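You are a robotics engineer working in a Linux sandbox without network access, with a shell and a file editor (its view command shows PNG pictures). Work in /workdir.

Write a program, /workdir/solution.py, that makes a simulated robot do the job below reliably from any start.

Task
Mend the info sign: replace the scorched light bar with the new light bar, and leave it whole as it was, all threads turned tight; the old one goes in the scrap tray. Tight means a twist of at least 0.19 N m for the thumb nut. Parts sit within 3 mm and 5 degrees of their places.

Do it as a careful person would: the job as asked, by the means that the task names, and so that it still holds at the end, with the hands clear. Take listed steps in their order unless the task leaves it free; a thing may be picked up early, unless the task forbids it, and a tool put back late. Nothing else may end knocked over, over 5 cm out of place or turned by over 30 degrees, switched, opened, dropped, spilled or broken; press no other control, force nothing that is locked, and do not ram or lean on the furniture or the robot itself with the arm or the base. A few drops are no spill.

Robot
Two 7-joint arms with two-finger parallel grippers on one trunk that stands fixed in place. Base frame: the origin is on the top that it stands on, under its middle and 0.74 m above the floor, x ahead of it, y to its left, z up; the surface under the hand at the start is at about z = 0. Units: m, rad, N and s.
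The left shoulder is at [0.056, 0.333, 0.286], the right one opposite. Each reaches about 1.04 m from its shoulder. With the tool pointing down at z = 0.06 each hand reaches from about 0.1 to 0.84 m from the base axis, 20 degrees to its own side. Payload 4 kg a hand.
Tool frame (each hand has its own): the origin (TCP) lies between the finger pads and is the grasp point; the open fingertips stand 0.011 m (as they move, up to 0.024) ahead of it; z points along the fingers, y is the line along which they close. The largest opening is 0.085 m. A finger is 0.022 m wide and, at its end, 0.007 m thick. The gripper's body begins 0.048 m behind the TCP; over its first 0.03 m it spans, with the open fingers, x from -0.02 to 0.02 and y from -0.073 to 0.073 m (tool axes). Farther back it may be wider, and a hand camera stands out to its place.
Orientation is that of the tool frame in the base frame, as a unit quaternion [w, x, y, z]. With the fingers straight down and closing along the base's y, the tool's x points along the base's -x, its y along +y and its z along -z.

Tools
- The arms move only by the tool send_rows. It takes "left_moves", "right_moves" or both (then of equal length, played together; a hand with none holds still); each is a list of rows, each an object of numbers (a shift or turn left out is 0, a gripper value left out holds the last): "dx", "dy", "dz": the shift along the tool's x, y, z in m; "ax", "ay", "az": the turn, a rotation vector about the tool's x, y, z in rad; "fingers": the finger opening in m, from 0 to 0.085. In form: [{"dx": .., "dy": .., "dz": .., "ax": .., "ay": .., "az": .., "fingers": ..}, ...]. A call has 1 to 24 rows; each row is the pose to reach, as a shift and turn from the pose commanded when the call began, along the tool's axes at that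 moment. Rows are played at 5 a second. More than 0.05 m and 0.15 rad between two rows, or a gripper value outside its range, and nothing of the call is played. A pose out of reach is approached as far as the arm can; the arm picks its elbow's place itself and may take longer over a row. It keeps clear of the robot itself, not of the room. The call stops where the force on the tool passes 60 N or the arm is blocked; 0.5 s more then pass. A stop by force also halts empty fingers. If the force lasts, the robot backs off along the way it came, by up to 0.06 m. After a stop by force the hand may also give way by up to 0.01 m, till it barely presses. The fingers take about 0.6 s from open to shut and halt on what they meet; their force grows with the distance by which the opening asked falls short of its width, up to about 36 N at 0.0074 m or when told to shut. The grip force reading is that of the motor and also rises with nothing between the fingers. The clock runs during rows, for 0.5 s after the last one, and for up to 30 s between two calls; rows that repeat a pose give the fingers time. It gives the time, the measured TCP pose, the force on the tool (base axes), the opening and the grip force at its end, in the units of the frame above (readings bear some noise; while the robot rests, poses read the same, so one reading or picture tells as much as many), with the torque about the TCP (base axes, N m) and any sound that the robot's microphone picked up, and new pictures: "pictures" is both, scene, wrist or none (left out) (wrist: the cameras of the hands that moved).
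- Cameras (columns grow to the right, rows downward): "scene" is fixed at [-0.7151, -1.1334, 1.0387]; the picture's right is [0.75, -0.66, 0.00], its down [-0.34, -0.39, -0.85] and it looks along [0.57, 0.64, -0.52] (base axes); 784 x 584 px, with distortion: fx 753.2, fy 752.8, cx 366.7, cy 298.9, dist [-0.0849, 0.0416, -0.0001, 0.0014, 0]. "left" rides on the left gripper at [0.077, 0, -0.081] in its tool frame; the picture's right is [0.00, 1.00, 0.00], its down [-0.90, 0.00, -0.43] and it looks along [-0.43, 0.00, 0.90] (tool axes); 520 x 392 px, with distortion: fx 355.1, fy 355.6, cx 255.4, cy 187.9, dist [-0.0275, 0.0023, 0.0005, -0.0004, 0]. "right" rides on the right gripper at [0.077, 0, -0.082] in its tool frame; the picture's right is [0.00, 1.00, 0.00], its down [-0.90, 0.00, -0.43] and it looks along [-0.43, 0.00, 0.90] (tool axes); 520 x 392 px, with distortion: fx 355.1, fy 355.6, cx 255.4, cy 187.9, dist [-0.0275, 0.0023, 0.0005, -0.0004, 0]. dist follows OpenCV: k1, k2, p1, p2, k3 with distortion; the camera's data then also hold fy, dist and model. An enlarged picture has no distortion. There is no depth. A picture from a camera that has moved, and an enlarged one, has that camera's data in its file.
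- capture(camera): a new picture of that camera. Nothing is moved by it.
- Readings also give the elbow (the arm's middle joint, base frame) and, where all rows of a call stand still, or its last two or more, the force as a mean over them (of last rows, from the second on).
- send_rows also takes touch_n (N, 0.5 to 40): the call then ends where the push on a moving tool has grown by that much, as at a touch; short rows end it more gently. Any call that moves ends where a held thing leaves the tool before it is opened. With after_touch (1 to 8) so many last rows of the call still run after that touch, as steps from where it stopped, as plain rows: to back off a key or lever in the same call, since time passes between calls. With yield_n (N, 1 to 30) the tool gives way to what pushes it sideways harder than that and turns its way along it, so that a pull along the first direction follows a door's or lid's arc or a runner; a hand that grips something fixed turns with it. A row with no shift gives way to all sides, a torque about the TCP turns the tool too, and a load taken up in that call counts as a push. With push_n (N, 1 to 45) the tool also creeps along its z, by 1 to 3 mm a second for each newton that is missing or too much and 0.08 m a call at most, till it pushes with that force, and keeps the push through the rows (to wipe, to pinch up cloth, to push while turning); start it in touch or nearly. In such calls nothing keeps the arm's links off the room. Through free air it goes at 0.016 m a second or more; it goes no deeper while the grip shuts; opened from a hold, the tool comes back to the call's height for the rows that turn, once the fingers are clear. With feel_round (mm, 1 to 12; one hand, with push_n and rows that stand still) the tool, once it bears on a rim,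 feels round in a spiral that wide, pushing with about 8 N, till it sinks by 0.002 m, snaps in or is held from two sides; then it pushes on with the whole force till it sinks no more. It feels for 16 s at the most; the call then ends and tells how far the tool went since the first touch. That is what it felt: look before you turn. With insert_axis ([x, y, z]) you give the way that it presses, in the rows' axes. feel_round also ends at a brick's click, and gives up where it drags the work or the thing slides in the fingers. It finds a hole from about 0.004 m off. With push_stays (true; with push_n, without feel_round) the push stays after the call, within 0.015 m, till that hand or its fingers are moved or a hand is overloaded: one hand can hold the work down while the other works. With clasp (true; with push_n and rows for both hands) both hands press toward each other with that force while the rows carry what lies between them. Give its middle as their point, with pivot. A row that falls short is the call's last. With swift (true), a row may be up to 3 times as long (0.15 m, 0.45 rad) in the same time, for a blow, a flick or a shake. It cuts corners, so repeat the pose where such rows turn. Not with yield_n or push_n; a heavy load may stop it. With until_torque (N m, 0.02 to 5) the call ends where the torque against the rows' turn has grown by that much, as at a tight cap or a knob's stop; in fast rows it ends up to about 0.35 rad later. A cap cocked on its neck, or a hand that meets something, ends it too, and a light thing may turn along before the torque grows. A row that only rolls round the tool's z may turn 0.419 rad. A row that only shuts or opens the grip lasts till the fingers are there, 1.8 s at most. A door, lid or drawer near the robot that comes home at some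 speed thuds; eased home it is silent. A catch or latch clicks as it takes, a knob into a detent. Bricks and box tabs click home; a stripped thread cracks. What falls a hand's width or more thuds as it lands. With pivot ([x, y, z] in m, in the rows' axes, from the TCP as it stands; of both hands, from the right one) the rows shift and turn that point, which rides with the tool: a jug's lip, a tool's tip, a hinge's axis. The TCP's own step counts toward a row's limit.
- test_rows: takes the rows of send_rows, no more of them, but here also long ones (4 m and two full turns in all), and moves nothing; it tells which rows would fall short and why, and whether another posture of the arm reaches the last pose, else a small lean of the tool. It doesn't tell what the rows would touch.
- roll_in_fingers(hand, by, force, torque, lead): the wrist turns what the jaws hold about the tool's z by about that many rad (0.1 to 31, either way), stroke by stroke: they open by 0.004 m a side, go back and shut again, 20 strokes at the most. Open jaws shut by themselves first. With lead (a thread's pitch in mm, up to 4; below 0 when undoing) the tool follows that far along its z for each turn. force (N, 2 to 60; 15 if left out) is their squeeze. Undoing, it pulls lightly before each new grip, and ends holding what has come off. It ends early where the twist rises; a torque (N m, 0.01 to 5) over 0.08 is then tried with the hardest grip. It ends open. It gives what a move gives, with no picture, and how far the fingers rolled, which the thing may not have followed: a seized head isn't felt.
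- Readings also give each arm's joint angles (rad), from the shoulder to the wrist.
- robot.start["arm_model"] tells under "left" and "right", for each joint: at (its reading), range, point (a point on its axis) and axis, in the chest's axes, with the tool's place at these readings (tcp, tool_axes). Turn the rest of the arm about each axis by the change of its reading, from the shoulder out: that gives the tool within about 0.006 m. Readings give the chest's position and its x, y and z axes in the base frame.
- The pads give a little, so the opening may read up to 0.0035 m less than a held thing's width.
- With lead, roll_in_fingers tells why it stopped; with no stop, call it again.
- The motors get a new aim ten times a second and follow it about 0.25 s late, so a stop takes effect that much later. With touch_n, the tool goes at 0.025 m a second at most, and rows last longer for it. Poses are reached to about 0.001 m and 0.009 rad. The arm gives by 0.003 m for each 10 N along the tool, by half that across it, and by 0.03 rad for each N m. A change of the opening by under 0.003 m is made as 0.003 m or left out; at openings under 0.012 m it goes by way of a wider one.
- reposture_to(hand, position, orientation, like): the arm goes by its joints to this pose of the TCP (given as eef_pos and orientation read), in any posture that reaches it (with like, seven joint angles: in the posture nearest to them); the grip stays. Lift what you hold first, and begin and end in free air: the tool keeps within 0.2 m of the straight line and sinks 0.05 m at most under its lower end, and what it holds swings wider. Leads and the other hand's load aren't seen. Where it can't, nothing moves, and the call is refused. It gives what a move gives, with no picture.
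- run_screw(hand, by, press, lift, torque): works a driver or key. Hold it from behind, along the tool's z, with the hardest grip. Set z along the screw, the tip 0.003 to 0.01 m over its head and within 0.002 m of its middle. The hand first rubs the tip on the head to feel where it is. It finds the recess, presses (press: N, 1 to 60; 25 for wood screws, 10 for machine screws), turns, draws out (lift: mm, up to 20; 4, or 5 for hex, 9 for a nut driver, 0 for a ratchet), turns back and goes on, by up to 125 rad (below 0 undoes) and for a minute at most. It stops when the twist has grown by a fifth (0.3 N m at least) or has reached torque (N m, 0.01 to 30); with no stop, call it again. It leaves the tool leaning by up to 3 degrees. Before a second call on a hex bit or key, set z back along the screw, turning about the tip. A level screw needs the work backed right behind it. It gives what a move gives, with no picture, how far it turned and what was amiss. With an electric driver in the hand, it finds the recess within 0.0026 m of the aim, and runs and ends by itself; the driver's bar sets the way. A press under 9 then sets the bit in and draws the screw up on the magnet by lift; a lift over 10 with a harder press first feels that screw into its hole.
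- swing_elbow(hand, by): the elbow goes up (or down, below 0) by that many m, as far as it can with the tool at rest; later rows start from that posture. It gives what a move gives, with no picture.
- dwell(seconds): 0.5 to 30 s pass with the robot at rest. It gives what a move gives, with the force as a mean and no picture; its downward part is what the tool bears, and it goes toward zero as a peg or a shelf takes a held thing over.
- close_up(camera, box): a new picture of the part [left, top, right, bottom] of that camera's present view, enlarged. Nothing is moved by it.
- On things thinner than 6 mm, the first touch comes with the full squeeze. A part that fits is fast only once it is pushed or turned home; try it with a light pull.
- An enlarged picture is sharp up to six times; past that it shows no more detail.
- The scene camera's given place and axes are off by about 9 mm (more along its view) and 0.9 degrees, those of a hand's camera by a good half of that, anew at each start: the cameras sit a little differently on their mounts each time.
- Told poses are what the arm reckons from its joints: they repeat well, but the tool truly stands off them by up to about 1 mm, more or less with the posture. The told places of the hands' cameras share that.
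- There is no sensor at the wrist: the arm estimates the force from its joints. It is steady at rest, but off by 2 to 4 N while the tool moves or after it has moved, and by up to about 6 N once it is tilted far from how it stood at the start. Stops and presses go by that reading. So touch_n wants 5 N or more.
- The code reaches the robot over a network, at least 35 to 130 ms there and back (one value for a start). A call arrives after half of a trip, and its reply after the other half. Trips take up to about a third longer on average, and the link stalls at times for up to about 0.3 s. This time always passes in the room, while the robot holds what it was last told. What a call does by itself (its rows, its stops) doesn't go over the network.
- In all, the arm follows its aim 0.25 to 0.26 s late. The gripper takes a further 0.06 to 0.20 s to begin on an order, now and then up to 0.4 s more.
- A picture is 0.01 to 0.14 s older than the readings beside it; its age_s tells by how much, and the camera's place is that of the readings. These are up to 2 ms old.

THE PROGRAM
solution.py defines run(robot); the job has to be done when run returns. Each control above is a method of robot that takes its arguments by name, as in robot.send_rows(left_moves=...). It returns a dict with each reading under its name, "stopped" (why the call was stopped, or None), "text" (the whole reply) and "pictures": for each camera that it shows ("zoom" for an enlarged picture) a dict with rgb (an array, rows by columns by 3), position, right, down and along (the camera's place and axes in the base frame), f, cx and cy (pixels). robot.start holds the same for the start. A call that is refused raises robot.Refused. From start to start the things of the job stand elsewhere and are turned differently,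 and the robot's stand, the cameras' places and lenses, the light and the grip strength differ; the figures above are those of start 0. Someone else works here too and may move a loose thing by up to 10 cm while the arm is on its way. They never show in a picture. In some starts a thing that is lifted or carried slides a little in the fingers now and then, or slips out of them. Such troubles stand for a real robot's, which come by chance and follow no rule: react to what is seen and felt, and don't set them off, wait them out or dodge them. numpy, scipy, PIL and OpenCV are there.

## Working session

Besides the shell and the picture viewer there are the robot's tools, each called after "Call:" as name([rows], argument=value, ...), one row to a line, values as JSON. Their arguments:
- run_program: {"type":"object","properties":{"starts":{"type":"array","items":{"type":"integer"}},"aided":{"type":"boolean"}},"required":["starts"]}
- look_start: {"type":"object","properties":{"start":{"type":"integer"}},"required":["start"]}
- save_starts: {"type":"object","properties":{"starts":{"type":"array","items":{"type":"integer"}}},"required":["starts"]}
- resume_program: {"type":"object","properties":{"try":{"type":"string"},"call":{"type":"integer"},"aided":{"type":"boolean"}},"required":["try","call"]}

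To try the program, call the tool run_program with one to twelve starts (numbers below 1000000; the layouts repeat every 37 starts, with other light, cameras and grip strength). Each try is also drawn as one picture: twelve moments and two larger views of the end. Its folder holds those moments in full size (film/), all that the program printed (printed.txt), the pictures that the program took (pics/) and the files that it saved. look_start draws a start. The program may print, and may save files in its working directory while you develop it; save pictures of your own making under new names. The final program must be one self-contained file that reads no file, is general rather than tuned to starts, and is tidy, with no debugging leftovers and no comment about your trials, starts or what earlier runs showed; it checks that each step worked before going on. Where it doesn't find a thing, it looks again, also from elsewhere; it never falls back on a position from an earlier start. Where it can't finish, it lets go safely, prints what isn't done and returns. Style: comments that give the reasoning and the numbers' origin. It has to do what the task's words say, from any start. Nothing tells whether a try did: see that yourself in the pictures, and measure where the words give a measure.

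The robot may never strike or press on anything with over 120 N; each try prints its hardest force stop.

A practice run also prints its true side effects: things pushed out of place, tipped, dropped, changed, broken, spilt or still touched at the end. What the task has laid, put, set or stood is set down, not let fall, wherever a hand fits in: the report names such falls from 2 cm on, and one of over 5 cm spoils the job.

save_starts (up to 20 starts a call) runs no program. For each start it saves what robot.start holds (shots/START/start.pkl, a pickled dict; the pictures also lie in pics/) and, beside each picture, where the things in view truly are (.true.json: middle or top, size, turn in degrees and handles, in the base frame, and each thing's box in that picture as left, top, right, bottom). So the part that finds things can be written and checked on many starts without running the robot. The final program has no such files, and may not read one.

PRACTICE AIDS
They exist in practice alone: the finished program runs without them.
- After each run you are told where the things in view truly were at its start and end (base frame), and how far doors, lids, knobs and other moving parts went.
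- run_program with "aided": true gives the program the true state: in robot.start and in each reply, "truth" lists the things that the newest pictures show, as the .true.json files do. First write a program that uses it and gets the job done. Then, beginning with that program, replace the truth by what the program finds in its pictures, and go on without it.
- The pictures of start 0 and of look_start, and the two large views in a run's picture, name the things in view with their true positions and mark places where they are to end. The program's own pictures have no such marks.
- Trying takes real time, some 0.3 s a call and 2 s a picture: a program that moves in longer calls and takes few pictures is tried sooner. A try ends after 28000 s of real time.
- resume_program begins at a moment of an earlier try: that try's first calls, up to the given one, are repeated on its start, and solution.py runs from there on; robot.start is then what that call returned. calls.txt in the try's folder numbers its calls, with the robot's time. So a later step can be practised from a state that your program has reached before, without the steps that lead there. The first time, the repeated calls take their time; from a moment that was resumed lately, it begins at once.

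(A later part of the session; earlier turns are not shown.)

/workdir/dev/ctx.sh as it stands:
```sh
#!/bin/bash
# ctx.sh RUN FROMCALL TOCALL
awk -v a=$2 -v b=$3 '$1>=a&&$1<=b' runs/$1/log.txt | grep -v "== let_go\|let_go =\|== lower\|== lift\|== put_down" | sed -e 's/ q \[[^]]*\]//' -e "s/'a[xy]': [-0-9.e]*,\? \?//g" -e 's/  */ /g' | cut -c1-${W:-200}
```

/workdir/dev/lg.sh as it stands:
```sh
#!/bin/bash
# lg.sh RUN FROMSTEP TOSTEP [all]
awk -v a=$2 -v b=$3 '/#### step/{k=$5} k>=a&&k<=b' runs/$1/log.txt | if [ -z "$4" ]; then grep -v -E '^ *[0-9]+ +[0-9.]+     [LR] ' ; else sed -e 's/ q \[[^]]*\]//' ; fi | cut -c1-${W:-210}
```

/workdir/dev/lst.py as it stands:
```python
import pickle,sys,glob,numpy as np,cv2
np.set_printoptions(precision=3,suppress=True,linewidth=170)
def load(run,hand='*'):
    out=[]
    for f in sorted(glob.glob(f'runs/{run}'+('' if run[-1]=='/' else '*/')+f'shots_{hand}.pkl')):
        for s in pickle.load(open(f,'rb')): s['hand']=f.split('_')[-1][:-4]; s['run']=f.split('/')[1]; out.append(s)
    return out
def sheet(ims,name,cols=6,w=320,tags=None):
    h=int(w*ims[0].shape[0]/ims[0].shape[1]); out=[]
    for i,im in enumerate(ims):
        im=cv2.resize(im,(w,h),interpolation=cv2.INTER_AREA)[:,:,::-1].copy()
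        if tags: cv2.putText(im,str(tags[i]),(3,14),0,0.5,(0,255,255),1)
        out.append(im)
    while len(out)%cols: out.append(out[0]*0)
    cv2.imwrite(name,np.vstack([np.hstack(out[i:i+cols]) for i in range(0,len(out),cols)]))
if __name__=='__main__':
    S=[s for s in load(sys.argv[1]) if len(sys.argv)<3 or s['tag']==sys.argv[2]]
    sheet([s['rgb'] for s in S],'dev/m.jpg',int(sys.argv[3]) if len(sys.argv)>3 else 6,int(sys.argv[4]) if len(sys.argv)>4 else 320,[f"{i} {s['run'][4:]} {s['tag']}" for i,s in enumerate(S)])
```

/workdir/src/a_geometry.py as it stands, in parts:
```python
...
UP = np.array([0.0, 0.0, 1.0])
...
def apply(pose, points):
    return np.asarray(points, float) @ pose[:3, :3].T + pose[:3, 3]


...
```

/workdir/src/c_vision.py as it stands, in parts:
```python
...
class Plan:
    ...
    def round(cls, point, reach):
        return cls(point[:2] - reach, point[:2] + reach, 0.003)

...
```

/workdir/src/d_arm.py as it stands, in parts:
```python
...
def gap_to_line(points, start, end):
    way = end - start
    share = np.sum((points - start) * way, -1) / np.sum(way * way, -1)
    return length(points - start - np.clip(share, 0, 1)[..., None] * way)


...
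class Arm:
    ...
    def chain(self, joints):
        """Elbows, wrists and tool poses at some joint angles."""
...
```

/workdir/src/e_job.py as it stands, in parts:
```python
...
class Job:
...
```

```bash
cd /workdir && W=230 dev/ctx.sh 027_start17 91 97; W=230 dev/ctx.sh 027_start25 131 136; python dev/fake.py 0 3 17 25; grep -h " repo " runs/027_start{0,3,20}/log.txt | grep -v "w 0.08" | cut -c1-150 | head -70
```

```text
 91 284.5 check_hold thumb nut (395.4 -152.6 54.3 | -0.05 -0.08 -36.71) d [-0.24 -0.93 -0.01 -0. -0. -0. ] s0.97 n36 fits 1 TRUE [ 397. -153.] z54 y97.0 t0
 92 285.7 L send 1x{'dy': 0.0001, 'dz': -0.014} {'touch_n': 8} -> (396.1 -152.9 101.4 | 0.26 -0.01 -122.61) F [ 1. -2.3 -0.5] Tz -0.16 w 0.0244 
 92 285.7 == park_load left
 93 286.6 L send 1x{'dy': 0.0001, 'dz': -0.0168} -> (396.3 -152.8 117.8 | 0.26 -0.01 -122.77) F [ 3.2 -1.3 -1.3] Tz 0.09 w 0.0244 
 94 290.4 L repo -> (232.2 -139.5 329.8 | -0.04 0.11 139.14) F [ 4.6 -2.3 -0.9] Tz 0.08 w 0.0244 
 95 292.4 L repo -> (279.8 -270.8 117.4 | 0.21 0.08 139.14) F [ 3. -0.6 -1.5] Tz 0.02 w 0.0244 
 96 292.4 check_hold thumb nut (278.2 -270.5 83.3 | -7.91 -0.61 -134.98) d [ 0.44 11.53 0.31 0.01 0. 0. ] s1.00 n37 fits 43 TRUE [ 281. -271.] z84 y-1.0 t0
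 97 296.6 L send 2x{'dx': -0.0038, 'dy': -0.0018, 'dz': 0.0714, 'az': 0.001} {'touch_n': 8} -> (278.2 -267.0 46.6 | 0.41 7.72 139.06) F [ 3.4 -0.3 -1.9] Tz -0.03 w 0.0244 
 131 378.7 check_hold thumb nut (232.3 17.5 53.4 | -0.09 -0.17 -57.39) d [ 0.11 -1.46 0.06 0. 0. 0. ] s0.82 n31 fits 1 TRUE [234. 18.] z54 y78.0 t0
 132 379.9 L send 1x{'dy': 0.0001, 'dz': -0.014} {'touch_n': 8} -> (233.6 19.0 100.9 | 0.20 0.16 -128.56) F [-0.3 -1. -1.5] Tz -0.02 w 0.0248 
 132 379.9 == park_load left
 133 380.8 L send 1x{'dy': 0.0001, 'dz': -0.0176} -> (233.5 18.4 118.7 | 0.26 0.00 -128.56) F [ 0. 0.5 -1.6] Tz 0.11 w 0.0248 
 134 385.3 L repo -> (243.3 67.7 200.4 | 0.00 0.00 133.84) F [-0.1 0.7 -2.6] Tz -0.08 w 0.0248 
 135 387.2 L repo -> (434.0 44.1 132.0 | 0.47 -0.47 151.62) F [ 0.5 -0.9 -0.1] Tz -0.04 w 0.0 STOP stopped (left hand): the held thing left the tool; the commanded pose is now the measured one TEXT ['heard: thud', 'stopped (left h
 135 387.2 TROUBLE the thumb nut slipped out of the fingers
 136 388.6 L send 1x{'fingers': 0.008} -> (433.9 43.0 132.9 | 0.47 -0.47 151.62) F [ 1.7 0.5 -0.2] Tz 0.08 w 0.0081 
0 sim 735 cpu 6 LIMIT left [ 0.    0.15  0.    1.61 -0.    1.38  3.14] cal right (2, 3) c1.4 thumb:L sweep3.2 thumb:R c1.4 frame:L c0.2 face:L c1.1 scorc:R(t0) c1.0 new:R(t0) c0.2 face:L c0.8 frame:L c0.2 thumb:L sweep3.2 c0.3 thumb:R
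3 sim 746 cpu 5 c2.3 thumb:L thumb:R c2.3 frame:L c0.1 face:L c1.0 scorc:R(t0) c1.2 new:L(t10) c0.1 face:L c0.9 frame:L c0.2 thumb:L c0.3 thumb:R
17 sim 751 cpu 5 c1.8 thumb:L thumb:R c1.8 frame:L c0.1 face:R c0.2 scorc:R(t0) c0.5 new:L(t10) c0.1 face:R c0.8 frame:L c0.2 thumb:L c0.2 thumb:R
25 sim 708 cpu 6 c1.5 thumb:R thumb:L c1.5 frame:L c0.1 face:L c1.0 scorc:R(t0) c1.9 c2.2 new:L(t10) c0.1 face:L c0.8 frame:L c0.2 thumb:R c0.3 thumb:L
  98  302.1     L repo   -> (382.4 -51.6 330.5 | -0.00 -0.00 151.98) F [0.  1.7 0.8] Tz -0.11 w 0.0243 q [ 0.86  0.46 -0.01  1.19  0.    1.5  -0.38]  
  99  304.4     L repo   -> (459.4 -30.1 118.0 | 0.29 -0.30 160.08) F [-0.8  0.6 -0.2] Tz -0.07 w 0.0243 q [ 0.72  0.72 -0.01  1.44 -0.    0.99 -0.38]
 147  433.9     R repo   -> (356.1 72.7 200.1 | 0.09 0.07 -72.75) F [-1.3  1.2 -0.9] Tz 0.07 w 0.0243 q [ 0.91  0.54 -0.03  1.48  0.02  1.12  0.92]  
 148  436.5     R repo   -> (40.6 169.2 118.5 | 0.25 -0.04 -34.44) F [ 0.  -0.2 -0.1] Tz -0.06 w 0.0243 q [ 1.59  0.64 -0.04  1.6   0.03  0.9   0.91] 
 173  474.2     L repo   -> (539.5 278.8 110.8 | 0.28 -0.16 150.09) F [-1.2 -0.7 -1.4] Tz -0.03 w 0.0131 q [ 0.1   0.62  0.    1.66 -0.01  0.86  0.42]
 194  503.2     L repo   -> (534.1 356.4 116.0 | 0.02 0.26 -119.59) F [ 0.1  1.2 -3.1] Tz 0.1 w 0.0221 q [-0.05  0.6   0.01  1.69 -0.    0.85 -0.99]  
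 222  541.7     R repo   -> (472.0 -119.0 116.9 | -0.04 -0.41 -102.09) F [ 0.5 -0.4 -0.5] Tz -0.09 w 0.0179 q [ 0.46  0.58 -0.02  1.72  0.02  0.84  0.
 223  544.2     R repo   -> (368.2 -389.9 112.3 | 0.06 -0.81 -172.55) F [-0.5 -0.6  0.2] Tz -0.02 w 0.0179 q [-0.18  0.34  0.01  2.2   0.01  0.61  0.3
 251  577.1     R repo   -> (306.8 200.8 112.3 | -0.06 0.22 -32.63) F [-0.5 -0.8  0.6] Tz -0.14 w 0.0179 q [ 1.11  0.83 -0.05  1.24  0.04  1.08  1.42]
 283  618.4     L repo   -> (315.2 176.1 117.0 | -0.10 0.05 -123.03) F [-1.  -0.3 -2.9] Tz -0.04 w 0.0221 q [ 0.53  0.3  -0.02  2.25  0.01  0.59 -1.55
 312  651.3     L repo   -> (318.4 98.5 111.0 | -0.20 -0.54 147.37) F [-0.8  1.  -0.8] Tz 0.12 w 0.0128 q [ 0.72  0.4  -0.01  2.11  0.01  0.65 -0.17] 
 314  654.1     L repo   -> (539.4 278.8 110.7 | -0.22 -0.06 149.73) F [ 0.   1.5 -2.5] Tz -0.03 w 0.0128 q [0.11 0.62 0.   1.67 0.   0.85 0.42]  
 343  696.1     L repo   -> (317.7 98.4 111.5 | 0.11 0.03 147.37) F [-0.3  0.8 -2. ] Tz -0.02 w 0.0131 q [ 0.7   0.39 -0.04  2.12  0.02  0.63 -0.18]  
 368  727.5     L repo   -> (446.9 112.5 124.4 | -0.08 -0.09 -97.38) F [ 0.   0.7 -0.7] Tz -0.01 w 0.024 q [ 0.52  0.53  0.02  1.79 -0.02  0.82 -1.93]
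 428  871.0     R repo   -> (175.1 156.4 200.6 | 0.14 -0.21 164.83) F [-2.1 -1.2 -0.3] Tz 0.09 w 0.024 q [ 1.33  0.54 -0.    1.48 -0.    1.12 -1.6 ]  
 429  878.2     R repo   -> (201.0 268.7 123.4 | -0.10 -0.06 -66.74) F [-0.9  0.   1. ] Tz 0.02 w 0.024 q [ 1.32  0.89 -0.04  1.08  0.03  1.18  0.62] 
  98  293.7     L repo   -> (197.8 -150.7 329.8 | -0.11 -0.04 138.31) F [ 0.3 -0.7 -1.8] Tz -0.01 w 0.0245 q [ 1.28  0.46 -0.02  1.19  0.01  1.5  -0.5
  99  295.9     L repo   -> (340.3 -129.4 119.1 | 0.38 -0.62 154.46) F [-1.  -0.6 -1.8] Tz 0.12 w 0.0245 q [ 1.02  0.72  0.    1.44 -0.02  0.99 -0.56]
 143  423.9     R repo   -> (254.1 130.3 330.1 | 0.12 0.11 1.03) F [ 0.   0.3 -0.3] Tz -0.02 w 0.0248 q [ 1.16  0.46 -0.01  1.19  0.    1.49  1.99]  
 144  426.5     R repo   -> (259.4 329.9 119.3 | 0.00 0.00 6.77) F [-0.8 -0.6  0.6] Tz 0.08 w 0.0248 q [ 1.27  1.11 -0.01  0.59  0.01  1.44  1.98]  
 168  460.1     L repo   -> (451.7 395.8 112.9 | 0.31 0.14 -47.90) F [ 0.3 -2.4 -3.2] Tz 0.02 w 0.0129 q [-0.12  0.47  0.06  1.96 -0.03  0.7  -2.1 ]  
 169  462.5     L repo   -> (335.3 607.7 112.0 | 0.46 0.00 -0.34) F [ 1.3 -1.4 -2.6] Tz -0.05 w 0.0129 q [-0.77  0.46  0.02  1.98 -0.01  0.69 -2.34]  
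 191  491.3     L repo   -> (382.0 514.1 117.1 | 0.08 0.24 -89.60) F [-1.3 -1.1 -4. ] Tz 0.16 w 0.022 q [-0.52  0.42  0.    2.04  0.01  0.68 -1.06]  
 218  532.1     R repo   -> (432.9 -301.6 111.9 | 0.39 -0.66 -113.92) F [-0.1  0.7  0.7] Tz -0.02 w 0.0178 q [ 0.08  0.44 -0.01  2.03  0.03  0.67  1.0
 247  566.1     L repo   -> (340.9 133.2 114.3 | -0.03 0.49 -96.00) F [-0.2 -2.2 -1.8] Tz 0.03 w 0.0178 q [ 0.64  0.38  0.03  2.12 -0.01  0.64 -2.07] 
 276  600.6     L repo   -> (323.1 115.7 116.9 | 0.22 0.13 174.04) F [ 1.1  1.1 -4.3] Tz -0.06 w 0.022 q [ 0.67  0.37 -0.01  2.13  0.01  0.64 -0.58]  
 306  633.5     L repo   -> (511.4 329.1 112.5 | -0.30 0.12 132.35) F [ 0.9 -1.2 -2.5] Tz 0.03 w 0.0129 q [-0.01  0.56 -0.01  1.78  0.01  0.79  0.82] 
 307  636.0     L repo   -> (411.0 60.8 111.8 | -0.26 0.39 84.09) F [ 0.3 -0.4 -2.8] Tz -0.03 w 0.0129 q [ 0.66  0.55  0.02  1.81 -0.02  0.78  1.04]  
 334  687.5     L repo   -> (322.2 -30.3 123.9 | 0.14 -0.21 -121.49) F [ 0.2 -3.1 -3.3] Tz -0.22 w 0.0241 q [ 0.95  0.53  0.01  1.79 -0.01  0.82 -1.95
 393  827.1     R repo   -> (354.0 258.6 122.9 | -0.23 -0.23 0.00) F [-1.9  0.1 -0.7] Tz -0.01 w 0.0241 q [ 1.09  1.   -0.04  0.83  0.04  1.32  2.02] 
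 102  314.6     R repo   -> (262.3 -82.1 199.7 | -0.02 -0.23 8.49) F [ 2.  -0.5 -2.7] Tz -0.14 w 0.0243 q [ 0.84  0.17 -0.05  2.06  0.01  0.91  2.39] 
 103  316.2     R repo   -> (239.9 -49.4 117.9 | -0.07 0.36 15.17) F [ 2.8 -0.9 -0.7] Tz 0.05 w 0.0243 q [ 1.    0.36  0.01  2.15 -0.01  0.64  2.42]  
 147  440.6     L repo   -> (294.1 111.8 199.8 | 0.11 0.02 159.38) F [-0.1  0.8 -1.5] Tz -0.09 w 0.0248 q [ 0.75  0.17  0.01  2.06 -0.    0.92 -0.38] 
 148  442.6     L repo   -> (421.1 -9.8 117.9 | 0.25 -0.07 159.38) F [-0.1  0.8  0. ] Tz 0.16 w 0.0248 q [ 0.75  0.64  0.01  1.61 -0.01  0.9  -0.38]  
 169  472.5     L repo   -> (492.3 325.6 112.5 | 0.14 -0.18 107.09) F [ 0.8  0.6 -0.7] Tz -0.09 w 0.0128 q [ 0.01  0.54 -0.01  1.84  0.01  0.77  1.26]
 170  475.1     L repo   -> (444.2 607.8 111.4 | -0.23 -0.34 179.77) F [ 0.  -1.2 -0.6] Tz -0.12 w 0.0128 q [-0.62  0.61  0.    1.69  0.01  0.84  0.62
 191  503.9     L repo   -> (401.0 543.9 116.7 | 0.24 0.24 90.32) F [-0.5  0.1 -1.9] Tz 0.02 w 0.0221 q [-0.57  0.48 -0.01  1.93  0.    0.74  2.13]  
 217  546.3     L repo   -> (343.1 -266.3 111.5 | 0.21 -0.42 98.44) F [0.3 0.7 0.5] Tz -0.01 w 0.0179 q [ 1.12  1.03 -0.02  0.81  0.02  1.31  0.29]  
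 244  581.2     L repo   -> (380.3 194.8 112.7 | 0.13 0.44 -146.39) F [ 0.   0.6 -1.5] Tz -0.04 w 0.0179 q [ 0.41  0.39  0.02  2.12 -0.    0.63 -0.98]
 273  621.6     L repo   -> (354.9 197.2 117.1 | 0.20 0.11 123.38) F [ 0.   0.6 -1.2] Tz 0.02 w 0.0221 q [ 0.41  0.34  0.    2.18 -0.01  0.62  0.58]  
 303  656.4     L repo   -> (494.6 324.3 112.4 | 0.05 0.32 107.41) F [ 0.  -0.9 -2. ] Tz 0.15 w 0.0128 q [ 0.    0.54 -0.    1.83 -0.01  0.77  1.26]  
 304  659.2     L repo   -> (369.8 92.0 111.7 | 0.06 0.58 34.08) F [ 0.5  2.3 -1.6] Tz -0.23 w 0.0128 q [ 0.65  0.47  0.01  1.97 -0.02  0.71  1.92]  
 332  702.4     R repo   -> (243.4 102.9 122.8 | -0.12 -0.11 3.55) F [ 1.7 -0.8 -0.4] Tz 0.11 w 0.0243 q [ 1.19  0.58  0.04  1.7  -0.03  0.86  2.06]  
 403  876.4     L repo   -> (481.4 266.2 123.5 | 0.09 0.07 -76.68) F [ 0.7 -0.5 -1.3] Tz 0.04 w 0.024 q [ 0.14  0.5  -0.01  1.85  0.01  0.79 -1.97]  
```

```bash
cd /workdir && awk '$1>=66&&$1<=94' runs/027_start17/log.txt | grep " L " | sed -e "s/'a[xy]': [-0-9.e]*,\? \?//g" -e 's/  */ /g' | cut -c1-220; awk '$1>=130&&$1<=135' runs/027_start25/log.txt | grep " L " | sed -e 's/  */ /g' | cut -c1-220
```

```text
 66 191.9 L send 2x{'dx': 0.0001, 'dy': -0.0003, 'dz': 0.0649, 'az': 0.0032} -> (396.5 -151.3 113.3 | 0.00 0.00 7.68) F [ 3.1 0.5 -0.1] Tz 0.06 w 0.0853 q [ 0.93 0.83 -0.05 1.23 0.04 1.08 2.02] 
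 68 193.4 L send 1x{'fingers': 0.037} -> (396.3 -151.4 113.3 | 0.00 0.00 7.68) F [3.3 0.5 0.1] Tz 0.06 w 0.0368 q [ 0.93 0.83 -0.05 1.23 0.04 1.08 2.02] 
 69 195.3 L send 1x{'dx': 0.0005, 'dy': -0.0007, 'dz': 0.0347, 'az': -0.0069} {'touch_n': 8} -> (395.8 -152.5 78.9 | -0.00 -0.00 8.26) F [ 2.5 -1.3 -0.7] Tz 0.1 w 0.0368 q [ 0.95 0.87 -0.02 1.26 0.02 1.01 2.02] 
 70 196.5 L send 1x{'fingers': 0.0} -> (396.0 -151.5 79.2 | 0.24 0.10 8.26) F [ 1.6 0.3 -1.3] Tz -0.05 w 0.0239 q [ 0.95 0.87 -0.02 1.26 0.02 1.01 2.02] 
 71 200.7 L send 10x{'az': -4.0, 'dz': -0.0006} -> (397.1 -150.5 79.5 | -0.10 0.06 -122.36) F [3.3 3.4 0.2] Tz 0.0 w 0.0239 q [ 1.44 1.08 1.07 1.29 -0.93 1.3 -1.38] 
 72 206.4 L send 13x{'az': 4.0, 'fingers': 0.0} -> (396.0 -152.0 79.9 | -0.02 -0.23 8.15) F [ 0.8 3.3 -1. ] Tz 0.02 w 0.0248 q [ 0.52 1.12 -1.05 1.24 0.96 1.29 1.45] 
 73 210.2 L send 10x{'az': -4.0, 'dz': -0.0006} -> (396.7 -151.2 79.8 | -0.08 0.57 -122.26) F [2.6 2.4 0.3] Tz 0.14 w 0.0248 q [ 1.41 1.03 0.96 1.28 -0.83 1.24 -1.44] 
 74 216.0 L send 13x{'az': 4.0, 'fingers': 0.0} -> (396.3 -152.5 80.2 | -0.02 -0.34 8.15) F [ 3.2 0.8 -1.8] Tz 0.04 w 0.0248 q [ 0.51 1.13 -1.08 1.24 0.98 1.3 1.44] 
 75 219.7 L send 10x{'az': -4.0, 'dz': -0.0006} -> (396.1 -152.1 80.5 | 0.01 0.26 -122.26) F [ 0.8 3. -1.9] Tz -0.04 w 0.0248 q [ 1.42 1.04 0.99 1.28 -0.85 1.25 -1.42] 
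 76 225.1 L send 13x{'az': 4.0, 'fingers': 0.0} -> (396.8 -152.7 81.3 | -0.13 -0.22 8.02) F [ 1.6 -2. -2.1] Tz 0.08 w 0.0239 q [ 0.53 1.1 -1. 1.24 0.91 1.26 1.48] 
 77 228.8 L send 10x{'az': -4.0, 'dz': -0.0006} -> (395.7 -152.3 81.4 | -0.00 0.00 -122.20) F [ 1.3 1.2 -1.5] Tz 0.18 w 0.0239 q [ 1.44 1.08 1.07 1.29 -0.93 1.3 -1.38] 
 78 234.0 L send 13x{'az': 4.0, 'fingers': 0.0} -> (396.3 -152.6 81.5 | -0.13 -0.22 8.26) F [ 4.1 -3.7 -0.3] Tz 0.02 w 0.0248 q [ 0.53 1.11 -1.03 1.24 0.93 1.27 1.46] 
 79 237.8 L send 10x{'az': -4.0, 'dz': -0.0006} -> (395.7 -152.4 81.4 | -0.09 0.31 -122.61) F [ 3.1 -0.6 -5.5] Tz 0.09 w 0.0248 q [ 1.42 1.04 0.99 1.28 -0.85 1.25 -1.42] 
 80 243.3 L send 13x{'az': 4.0, 'fingers': 0.0} -> (396.1 -152.9 81.6 | -0.02 -0.34 8.26) F [ 3.4 -1.2 0.2] Tz 0.09 w 0.0248 q [ 0.53 1.1 -1. 1.24 0.91 1.26 1.47] 
 81 247.1 L send 10x{'az': -4.0, 'dz': -0.0006} -> (395.6 -152.5 81.6 | 0.01 0.26 -122.51) F [ 1.8 -0.5 -3.7] Tz -0.07 w 0.0248 q [ 1.44 1.08 1.07 1.29 -0.93 1.3 -1.38] 
 82 252.2 L send 13x{'az': 4.0, 'fingers': 0.0} -> (396.1 -152.9 82.9 | -0.14 -0.33 8.14) F [ 3.4 -4.1 0.8] Tz -0.05 w 0.0244 q [ 0.52 1.11 -1.03 1.24 0.94 1.27 1.46] 
 83 256.0 L send 10x{'az': -4.0, 'dz': -0.0006} -> (395.8 -152.4 82.9 | -0.10 0.06 -122.51) F [ 0. -0.2 -0.2] Tz -0.03 w 0.0244 q [ 1.41 1.04 0.99 1.28 -0.86 1.26 -1.42] 
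 84 261.2 L send 13x{'az': 4.0, 'fingers': 0.0} -> (396.6 -152.7 82.9 | -0.14 -0.33 8.38) F [ 4. -2.1 -2.7] Tz 0.06 w 0.0248 q [ 0.54 1.08 -0.97 1.24 0.88 1.24 1.49] 
 85 265.0 L send 10x{'az': -4.0, 'dz': -0.0006} -> (395.7 -152.5 82.9 | -0.10 0.06 -122.36) F [ 1.3 0.9 -3.3] Tz 0.16 w 0.0248 q [ 1.41 1.04 0.99 1.28 -0.86 1.26 -1.42] 
 86 270.1 L send 13x{'az': 4.0, 'fingers': 0.0} -> (396.6 -152.8 83.6 | -0.14 -0.33 8.02) F [ 2.6 -2.3 -1.4] Tz -0.05 w 0.0244 q [ 0.54 1.08 -0.97 1.24 0.88 1.24 1.49] 
 87 273.9 L send 10x{'az': -4.0, 'dz': -0.0006} -> (395.5 -152.6 83.4 | 0.00 -0.00 -122.61) F [-0.2 0.7 -2.6] Tz -0.15 w 0.0244 q [ 1.42 1.04 0.99 1.28 -0.86 1.26 -1.41] 
 88 279.7 L send 13x{'az': 4.0, 'fingers': 0.0} -> (396.3 -152.8 84.6 | -0.25 -0.33 8.14) F [ 2.9 -3.3 -1.2] Tz 0.06 w 0.0244 q [ 0.54 1.08 -0.96 1.24 0.88 1.24 1.49] 
 89 283.5 L send 10x{'az': -4.0, 'dz': -0.0006} -> (395.9 -152.6 84.3 | 0.16 0.05 -122.36) F [ 2.1 0.7 -1.2] Tz -0.12 w 0.0244 q [ 1.42 1.04 1. 1.29 -0.86 1.26 -1.41] 
 90 284.5 L send 2x{'dz': -0.0025} -> (395.9 -152.6 87.5 | 0.26 -0.01 -122.61) F [ 1.7 -2.1 -4.3] Tz 0.02 w 0.0244 q [ 1.42 1.03 1. 1.28 -0.86 1.26 -1.41] 
 92 285.7 L send 1x{'dy': 0.0001, 'dz': -0.014} {'touch_n': 8} -> (396.1 -152.9 101.4 | 0.26 -0.01 -122.61) F [ 1. -2.3 -0.5] Tz -0.16 w 0.0244 q [ 1.42 1.01 1. 1.27 -0.84 1.28 -1.42] 
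 93 286.6 L send 1x{'dy': 0.0001, 'dz': -0.0168} -> (396.3 -152.8 117.8 | 0.26 -0.01 -122.77) F [ 3.2 -1.3 -1.3] Tz 0.09 w 0.0244 q [ 1.42 0.99 1.01 1.25 -0.82 1.31 -1.44] 
 94 290.4 L repo -> (232.2 -139.5 329.8 | -0.04 0.11 139.14) F [ 4.6 -2.3 -0.9] Tz 0.08 w 0.0244 q [ 1.22 0.46 -0.01 1.19 0.01 1.49 -0.51] 
 130 378.7 L send 2x{'dz': -0.0025} -> (233.8 18.1 86.9 | 0.26 0.00 -128.56) F [-0.6 -0.6 -2. ] Tz 0.19 w 0.0248 q [ 1.87 0.76 1.22 2.14 -0.94 0.93 -0.99] 
 132 379.9 L send 1x{'dy': 0.0001, 'dz': -0.014} {'touch_n': 8} -> (233.6 19.0 100.9 | 0.20 0.16 -128.56) F [-0.3 -1. -1.5] Tz -0.02 w 0.0248 q [ 1.89 0.74 1.25 2.13 -0.89 0.96 -1.02] 
 133 380.8 L send 1x{'dy': 0.0001, 'dz': -0.0176} -> (233.5 18.4 118.7 | 0.26 0.00 -128.56) F [ 0. 0.5 -1.6] Tz 0.11 w 0.0248 q [ 1.92 0.7 1.3 2.11 -0.84 0.99 -1.06] 
 134 385.3 L repo -> (243.3 67.7 200.4 | 0.00 0.00 133.84) F [-0.1 0.7 -2.6] Tz -0.08 w 0.0248 q [ 0.96 0.17 0. 2.06 -0. 0.92 -0.15] 
 135 387.2 L repo -> (434.0 44.1 132.0 | 0.47 -0.47 151.62) F [ 0.5 -0.9 -0.1] Tz -0.04 w 0.0 q [ 0.64 0.57 -0.01 1.68 -0.01 0.9 -0.15] STOP stopped (left hand): the held thing left the tool; the commanded pose is now th
```

```bash
cd /workdir && grep -h -B4 REFUSED runs/027_start25/log.txt | sed -e 's/  */ /g' | cut -c1-620 | head -20; grep -c REFUSED runs/02[3-7]_*/log.txt; W=200 dev/lg.sh 027_start25 6 13 | grep -v "measure\|check_hold" | cut -c1-200 | head -40
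```

```text
 233 545.4 L send 2x{'dx': -0.0112, 'dy': -0.0007, 'dz': 0.0642, 'ax': -0.0004, 'ay': 0.0025, 'az': -0.004} -> (320.8 -116.7 69.5 | -0.03 10.12 123.01) F [-1.4 0.6 0.4] Tz 0.13 w 0.0853 q [ 1.04 0.67 -0.01 1.78 0.04 0.52 -0.08] 
 234 545.4 measure sign (311.2 -102.4 0.2 | 0.01 0.04 -57.04) d [-0.71 0.22 0.24 0.01 0.04 0.02] s0.82 n520 fits 1 TRUE [ 312. -103.] z0 y-57.0 t0
 234 545.4 == close_in left new bar 
 235 546.3 L send 1x{'dx': 0.0049, 'dz': -0.0272} -> (320.9 -116.6 97.5 | 0.01 10.27 123.01) F [-1.4 0.4 -0.8] Tz -0.06 w 0.0853 q [ 1.03 0.62 -0.02 1.76 0.04 0.59 -0.08] 
 236 546.3 REFUSED reposture_to it found no way there; nothing moved {'hand': 'left', 'position': [0.1553781453122786, -0.4163481812058521, 0.1292924596623628], 'orientation': [-0.07398640905695193, -0.5767938784284338, 0.8117777209908538, -0.053401917430351636], 'like': [1.4084947506749144, 1.174998112729124, 0.0, 0.4422476119511722, -0.08753334053441104, 1.3634942554588898, 0.5086981642038045]}
--
 239 548.6 L send 2x{'dx': -0.0117, 'dy': -0.0006, 'dz': 0.0642, 'ax': -0.0014, 'ay': -0.0007, 'az': 0.0017} -> (319.7 -114.6 69.4 | -0.13 9.81 122.91) F [-1.6 0.8 0.3] Tz 0.07 w 0.0853 q [ 1.03 0.67 -0.02 1.78 0.04 0.52 -0.09] 
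 240 548.6 measure sign (311.0 -102.8 0.1 | -0.01 0.05 -57.08) d [-0.25 -0.03 0.13 -0.01 0.05 0.02] s0.92 n603 fits 1 TRUE [ 312. -103.] z0 y-57.0 t0
 240 548.6 == close_in left new bar 
 241 549.5 L send 1x{'dx': 0.0048, 'dy': -0.0001, 'dz': -0.0274} -> (320.4 -115.1 98.0 | -0.13 10.06 123.01) F [-0.3 -0.2 -1.1] Tz 0.13 w 0.0853 q [ 1.03 0.62 -0.02 1.76 0.04 0.59 -0.09] 
 242 549.5 REFUSED reposture_to it found no way there; nothing moved {'hand': 'left', 'position': [0.1553781453122786, -0.4163481812058521, 0.1292924596623628], 'orientation': [-0.07398640905695193, -0.5767938784284338, 0.8117777209908538, -0.053401917430351636], 'like': [1.4084947506749144, 1.174998112729124, 0.0, 0.4422476119511722, -0.08753334053441104, 1.3634942554588898, 0.5086981642038045]}
--
 245 551.8 L send 2x{'dx': -0.0109, 'dy': -0.0002, 'dz': 0.0644, 'ax': -0.002, 'ay': -0.0009, 'az': 0.0023} -> (319.7 -116.8 68.9 | -0.12 9.80 123.06) F [-1.5 0.6 0.4] Tz 0.23 w 0.0853 q [ 1.03 0.67 -0.02 1.77 0.05 0.52 -0.1 ] 
 246 551.8 measure sign (311.2 -103.2 0.2 | -0.02 0.05 -57.03) d [-0.29 -0.02 0.24 -0.02 0.05 0.05] s0.91 n584 fits 1 TRUE [ 312. -103.] z0 y-57.0 t0
 246 551.8 == close_in left new bar 
 247 552.7 L send 1x{'dx': 0.0048, 'dy': -0.0001, 'dz': -0.0279} -> (320.4 -116.1 98.1 | -0.08 9.96 123.06) F [-0.5 -0.7 -0.5] Tz 0.14 w 0.0853 q [ 1.03 0.62 -0.03 1.75 0.05 0.59 -0.09] 
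 248 552.7 REFUSED reposture_to it found no way there; nothing moved {'hand': 'left', 'position': [0.1553781453122786, -0.4163481812058521, 0.1292924596623628], 'orientation': [-0.07398640905695193, -0.5767938784284338, 0.8117777209908538, -0.053401917430351636], 'like': [1.4084947506749144, 1.174998112729124, 0.0, 0.4422476119511722, -0.08753334053441104, 1.3634942554588898, 0.5086981642038045]}
runs/024_start0/log.txt:0
runs/024_start3/log.txt:0
runs/025_start0/log.txt:1
runs/025_start3/log.txt:0
runs/026_start0/log.txt:0
runs/026_start11/log.txt:1
runs/026_start17/log.txt:0
runs/026_start20/log.txt:1
runs/026_start25/log.txt:0
runs/026_start3/log.txt:0
runs/027_start0/log.txt:0
runs/027_start11/log.txt:0
runs/027_start17/log.txt:0
runs/027_start20/log.txt:0
runs/027_start25/log.txt:3
runs/027_start3/log.txt:0
 199  492.5 #### step 6 cpu 14
 199  492.5 == tell_bars_apart
 201  495.0 #### step 7 cpu 14
 201  495.0 == scrap
 205  504.7 == choose scorched bar 
 205  504.7    choose = 0.2202 right (-20.0 0.0 28.0 | 0.00 -0.00 0.00) (463.5 -502.7 4.0 | 0.00 -0.00 -98.31)
 205  504.7 == close_in right scorched bar 
 213  517.7 == lift right scorched bar
 215  518.8 == put_down right  scrap tray
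 215  518.8 == lower right  scrap tray
 221  529.5    lower = 0.0025
 221  529.5 == let_go right
 227  533.5    let_go =  
 228  533.5 #### step 8 cpu 15
 228  533.5 == fit_in new bar
 228  533.5 == choose new bar 
 228  533.5    choose = 1.0582 left (-15.8 0.0 29.5 | 0.00 9.95 0.00) (311.5 -103.5 4.8 | -0.11 -0.01 122.79)
 234  545.4 == close_in left new bar 
 236  546.3 REFUSED reposture_to it found no way there; nothing moved {'hand': 'left', 'position': [0.1553781453122786, -0.4163481812058521, 0.1292924596623628], 'orientation': [-0.07398640905695193, 
 236  546.3 TROUBLE a move of the left arm was refused: it found no way there; nothing moved
 236  546.3 == fit_in new bar
 236  546.3 == choose new bar 
 236  546.3    choose = 1.0585 left (-15.8 0.0 29.5 | 0.00 9.95 0.00) (311.2 -102.4 5.2 | -0.01 -0.04 122.96)
 240  548.6 == close_in left new bar 
 242  549.5 REFUSED reposture_to it found no way there; nothing moved {'hand': 'left', 'position': [0.1553781453122786, -0.4163481812058521, 0.1292924596623628], 'orientation': [-0.07398640905695193, 
 242  549.5 TROUBLE a move of the left arm was refused: it found no way there; nothing moved
 242  549.5 == fit_in new bar
 242  549.5 == choose new bar 
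 242  549.5    choose = 1.0584 left (-15.8 0.0 29.5 | 0.00 9.95 0.00) (311.0 -102.8 5.1 | 0.01 -0.05 122.92)
 246  551.8 == close_in left new bar 
 248  552.7 REFUSED reposture_to it found no way there; nothing moved {'hand': 'left', 'position': [0.1553781453122786, -0.4163481812058521, 0.1292924596623628], 'orientation': [-0.07398640905695193, 
 248  552.7 TROUBLE a move of the left arm was refused: it found no way there; nothing moved
 248  552.7 == withdraw
 250  559.8 END cpu 16
```

View /workdir/runs/027_start25/film.png

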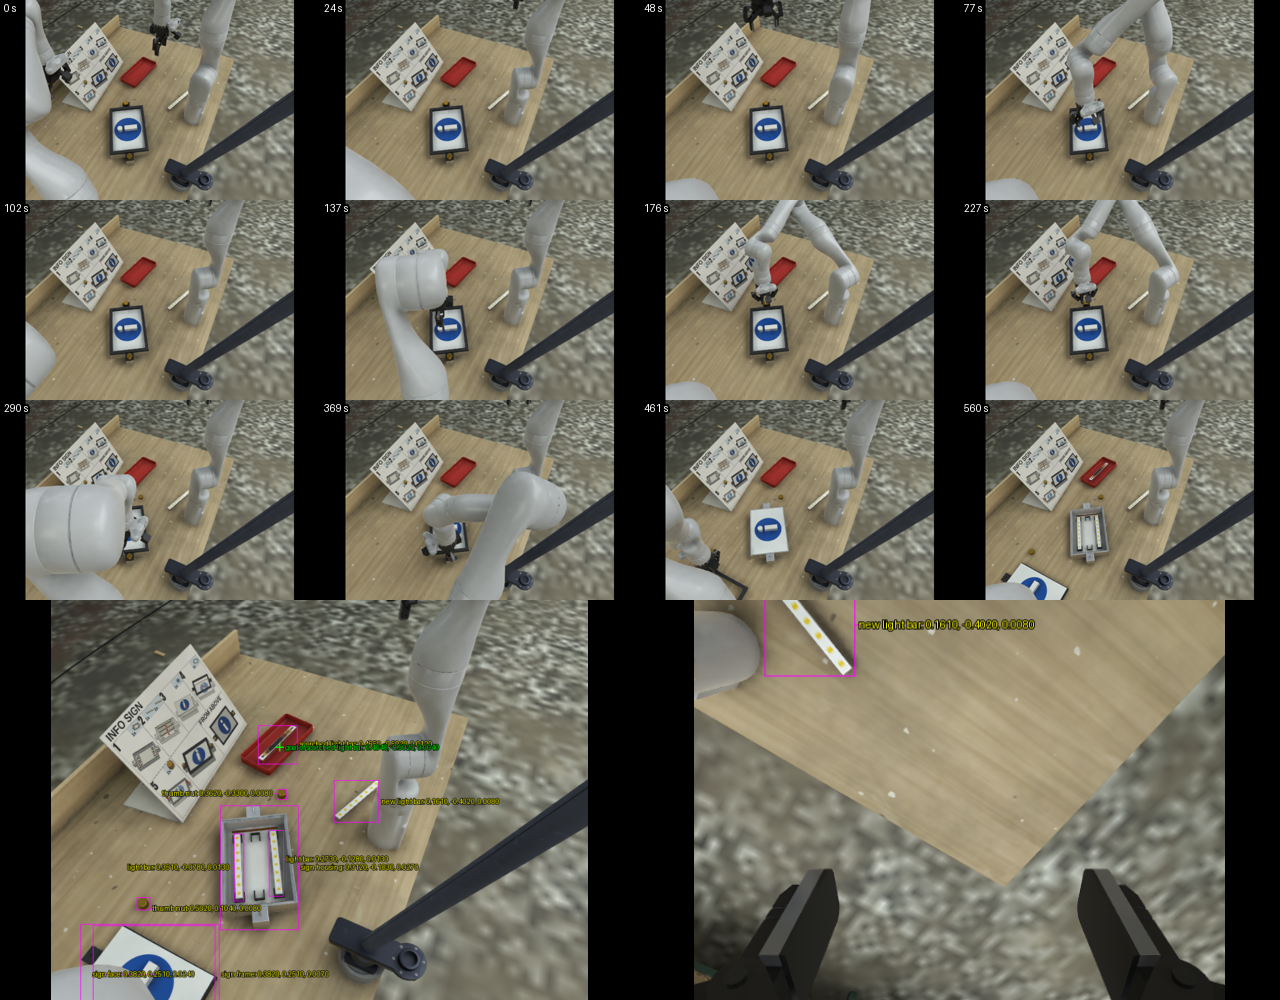

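```bash
cd /workdir && cat > dev/t15.py <<'E'
from lib import *
import re,pickle
np.set_printoptions(precision=3,suppress=True,linewidth=200)
class R: start=pickle.load(open('/workdir/shots/0/start.pkl','rb'))
j=Job(R); A={'L':j.arms[0],'R':j.arms[1]}
def gaps(a,q,oq):
    e,w,t=(x[0] for x in a.chain(q)); oe,ow,ot=(x[0] for x in a.other.chain(oq)); s=np.linspace(0,1,12)[:,None]
    fore=e+s*(w-e); hand=w+s*(t[:3,3]-0.08*t[:3,2]-w); o=a.other.shoulder; cam=apply(t,[(0.08,0,-0.095)])
    return np.array([gap_to_line(p,*seg).min() for p in (fore,hand,cam) for seg in ((o*(1,1,0),o),(o,oe),(0.09*UP,np.array([-0.15,0,0.9])))])
rows=[]
for f in sorted(glob.glob('/workdir/runs/02[3-9]*/log.txt')+glob.glob('/workdir/runs/0[3-9]*/log.txt')):
    q={}
    for l in open(f):
        m=re.match(r' *(\d+) +[\d.]+     ([LR]) (\w+).* q \[([^]]*)\]',l)
        if m:
            q[m[2]]=np.array(m[4].split(),float)
            if len(q)==2: rows.append((gaps(A[m[2]],q[m[2]],q['R' if m[2]=='L' else 'L']),f.split('/')[3],m[1],m[3]))
        if 'REFUSED reposture' in l:
            h='L' if "'left'" in l else 'R'; like=np.array(eval(l.split("'like': ")[1].rstrip('}\n')))
            if len(q)==2: print('refused',f.split('/')[3],l.split()[0],gaps(A[h],like,q['R' if h=='L' else 'L']),l.split('reposture_to')[1][:60])
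G=np.array([r[0] for r in rows])
for k,n in enumerate([a+'-'+b for a in ('fore','hand','cam') for b in ('col','upper','mast')]):
    i=np.argsort(G[:,k])[:4]; print(n,[(round(G[x,k],3),*rows[x][1:]) for x in i])
E
python dev/t15.py
```

```text
refused 025_start0 222 [0.796 0.69  0.384 0.991 0.968 0.679 0.945 0.917 0.648]  it found no way there; nothing moved {'hand': 'right', 'pos
refused 026_start11 70 [0.351 0.272 0.015 0.27  0.27  0.186 0.306 0.306 0.281]  it found no way there; nothing moved {'hand': 'left', 'posi
refused 026_start20 123 [0.4   0.337 0.028 0.332 0.332 0.15  0.333 0.332 0.256]  it found no way there; nothing moved {'hand': 'right', 'pos
refused 027_start25 236 [0.185 0.112 0.204 0.12  0.118 0.432 0.163 0.17  0.5  ]  it found no way there; nothing moved {'hand': 'left', 'posi
refused 027_start25 242 [0.185 0.112 0.204 0.12  0.118 0.432 0.163 0.17  0.5  ]  it found no way there; nothing moved {'hand': 'left', 'posi
refused 027_start25 248 [0.185 0.112 0.204 0.12  0.118 0.432 0.163 0.17  0.5  ]  it found no way there; nothing moved {'hand': 'left', 'posi
fore-col [(np.float64(0.169), '027_start0', '423', 'send'), (np.float64(0.169), '027_start0', '424', 'send'), (np.float64(0.171), '025_start0', '145', 'send'), (np.float64(0.171), '025_start0', '144', 'send')]
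fore-upper [(np.float64(0.148), '027_start0', '133', 'send'), (np.float64(0.148), '027_start0', '123', 'send'), (np.float64(0.148), '027_start0', '450', 'send'), (np.float64(0.148), '027_start0', '448', 'send')]
fore-mast [(np.float64(0.069), '027_start0', '139', 'send'), (np.float64(0.07), '025_start0', '123', 'send'), (np.float64(0.07), '027_start0', '131', 'send'), (np.float64(0.07), '027_start0', '133', 'send')]
hand-col [(np.float64(0.151), '025_start0', '117', 'send'), (np.float64(0.152), '027_start0', '440', 'send'), (np.float64(0.153), '027_start0', '467', 'send'), (np.float64(0.153), '025_start0', '126', 'send')]
hand-upper [(np.float64(0.152), '025_start0', '117', 'send'), (np.float64(0.153), '027_start0', '467', 'send'), (np.float64(0.153), '027_start0', '440', 'send'), (np.float64(0.153), '025_start0', '126', 'send')]
hand-mast [(np.float64(0.152), '027_start17', '142', 'repo'), (np.float64(0.156), '027_start20', '240', 'send'), (np.float64(0.156), '027_start20', '239', 'send'), (np.float64(0.159), '027_start20', '242', 'send')]
cam-col [(np.float64(0.106), '025_start0', '126', 'send'), (np.float64(0.108), '025_start0', '122', 'send'), (np.float64(0.108), '027_start0', '120', 'send'), (np.float64(0.108), '027_start0', '457', 'send')]
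cam-upper [(np.float64(0.117), '027_start20', '65', 'repo'), (np.float64(0.123), '025_start3', '324', 'repo'), (np.float64(0.123), '025_start3', '61', 'repo'), (np.float64(0.127), '026_start0', '25', 'repo')]
cam-mast [(np.float64(0.092), '026_start20', '84', 'repo'), (np.float64(0.107), '027_start17', '128', 'send'), (np.float64(0.108), '027_start17', '130', 'send'), (np.float64(0.108), '027_start17', '126', 'send')]
```

```bash
cd /workdir && W=330 dev/ctx.sh 027_start17 158 163; echo; grep -h -A2 "== lift" runs/027_start*/log.txt | grep touch_n | sed -e 's/ q \[[^]]*\]//' -e 's/  */ /g' | awk '{for(i=1;i<=NF;i++) if($i=="F") print $(i+1),$(i+2),$(i+3),$(i+4),$(i+5),$(i+6),$(i+7),$(i+8)}' | tr '\n' ';' | cut -c1-2500; echo; grep -h -A1 "check_hold" runs/027_start*/log.txt | grep "measure" | awk '{for(i=1;i<=NF;i++) if($i=="fits") printf "%s %s %s; ", $4,$(i-2),$(i-1)}'
```

```text
 158 456.4 L send 1x{'dx': 0.0003, 'dy': 0.0003, 'dz': 0.0351, 'az': 0.0023} {'touch_n': 8} -> (195.8 -101.7 66.1 | 0.11 0.04 -36.62) F [ 2.5 -2.1 -0.1] Tz 0.12 w 0.0252 
 159 457.6 L send 1x{'fingers': 0.0} -> (196.0 -101.6 66.4 | 0.14 -0.07 -36.72) F [ 2.5 0.5 -0.8] Tz -0.08 w 0.0132 
 160 457.6 check_hold frame (278.3 -65.6 40.3 | 0.14 -0.42 -36.68) d [-0.13 -0.67 0.04 0.09 -0.4 0.08] s0.97 n70 fits 1 TRUE [280. -66.] z40 y-37.0 t0
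 161 459.1 L send 1x{'dz': -0.019} {'touch_n': 8} -> (196.4 -101.4 75.2 | -0.72 0.00 -36.83) F [ 2.8 0.6 -2.6] Tz 0.06 w 0.0132 STOP stopped in row 1 (left hand): the force on the tool changed by as much as was asked; the commanded pose now li 
 161 459.1 TROUBLE something is in the way of the left hand
 161 459.1 == park_load left
 162 460.0 L send 1x{'dy': -0.0005, 'dz': -0.039} -> (196.1 -102.0 114.9 | -0.43 -0.14 -36.83) F [ 1.3 -0.3 -3.6] Tz -0.15 w 0.0132 
 163 464.0 L repo -> (418.9 265.7 112.4 | 0.24 0.08 89.92) F [ 2.7 -0.8 -3.2] Tz -0.11 w 0.0132 

[ 0. 0.3 -0.4] Tz -0.14 w 0.0243;[-0.9 -0.1 -0.7] Tz -0.06 w 0.0243 ;[-0.7 0.8 -2.2] Tz -0.05 w 0.0131 ;[-1.3 1.1 -3.8] Tz 0.0 w 0.0221 ;[-1.1 -1.2 -0.5] Tz -0.09 w 0.0179 ;[-0.3 -1.4 -0.2] Tz 0.1 w 0.0179 ;[ 1. 1.6 -3.6] Tz -0.04 w 0.0221;[ 0.1 -0.1 -2.3] Tz -0.11 w 0.0128;[ 0. 1. -1.5] Tz -0.05 w 0.0131;[0.9 0.7 0.7] Tz 0.0 w 0.024 ;[-0.9 -0.3 -0.8] Tz -0.04 w 0.024 ;[ 0.9 -1.2 -1.9] Tz -0.24 w 0.0248;[-0.1 -1.2 -0.5] Tz 0.01 w 0.0244 ;[-0.6 -0.5 -1.8] Tz -0.05 w 0.0127 ;[-0.2 -0.5 -2.3] Tz -0.13 w 0.0221 ;[ 1. -2.5 -0.4] Tz -0.04 w 0.018;[-0.4 -1.8 -0.8] Tz 0.1 w 0.018 ;[ 1. -2.3 -0.5] Tz -0.16 w 0.0244;[-0.4 0.3 -2. ] Tz -0.02 w 0.0248;[ 2.8 0.6 -2.6] Tz 0.06 w 0.0132;[-0.7 1.4 -3.2] Tz 0.01 w 0.022 ;[-0.2 1. -1.2] Tz -0.26 w 0.0181 ;[-1.4 0. -2.1] Tz -0.13 w 0.0181 ;[-1. 0.9 -1.4] Tz -0.21 w 0.0181 ;[ 2.5 0.2 -0.3] Tz -0.15 w 0.0243;[-0.8 -0.1 0.3] Tz -0.25 w 0.0248 ;[ 0.9 0.1 -1.9] Tz 0.01 w 0.0128;[ 0.5 0.7 -2.5] Tz -0.23 w 0.0221;[ 0.2 0.1 -0.3] Tz -0.15 w 0.0179;[ 0. 0.5 -1.5] Tz -0.15 w 0.0179;[ 0.8 1.7 -2.7] Tz -0.29 w 0.0221;[-0.2 0.6 -3.6] Tz -0.28 w 0.0131 ;[ 3. 0.2 -3.5] Tz -0.09 w 0.0243;[ 0.1 0.7 -0.3] Tz 0.04 w 0.024;[-0.7 0.3 -1.8] Tz -0.22 w 0.0248 ;[-0.3 -1. -1.5] Tz -0.02 w 0.0248 ;[ 0.1 -0.3 -2.8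] Tz 0.08 w 0.0127;[-0.8 -0.2 -4.4] Tz -0.02 w 0.0219 ;[ 0.3 1.4 -2.7] Tz -0.03 w 0.0181;[-0.4 -1.1 -3.8] Tz -0.24 w 0.0245 ;[ 0.3 -0.1 -0.6] Tz 0.07 w 0.0248;[-0.7 -0.9 -4.3] Tz 0.02 w 0.0133 ;[-0.2 -1.2 -6. ] Tz -0.19 w 0.022;[-1. 0. 0.4] Tz -0.02 w 0.0178 ;[-1.7 -0.4 -3.9] Tz -0.24 w 0.0178 ;[-0.3 -0.5 -5.8] Tz -0.12 w 0.022 ;[-0.1 -0.5 -3.1] Tz -0.02 w 0.0129 ;[-0.3 -0.9 -2.4] Tz 0.1 w 0.0241 ;[-1.3 -1. 0. ] Tz -0.01 w 0.0241;

scrap s1.00 n58; scrap s1.00 n39; sign s0.90 n213; sign s0.83 n156; sign s0.93 n62; sign s1.00 n41; sign s0.93 n93; sign s0.93 n93; sign s0.98 n121; sign s0.96 n108; scrap s1.00 n59; scrap s0.69 n24; scrap s0.95 n52; scrap s0.76 n28; scrap s0.95 n53; scrap s0.92 n33; scrap s0.81 n44; scrap s1.00 n55; scrap s1.00 n36; sign s0.89 n211; sign s0.81 n153; sign s0.95 n78; sign s0.97 n63; sign s0.98 n127; sign s0.98 n104; sign s0.95 n148; sign s0.96 n121; scrap s1.00 n60; scrap s1.00 n41; scrap s1.00 n58; scrap s1.00 n39; sign s0.88 n202; sign s0.73 n137; sign s0.96 n73; sign s0.98 n54; sign s0.98 n152; sign s0.99 n129; sign s0.93 n126; sign s0.97 n97; 
```

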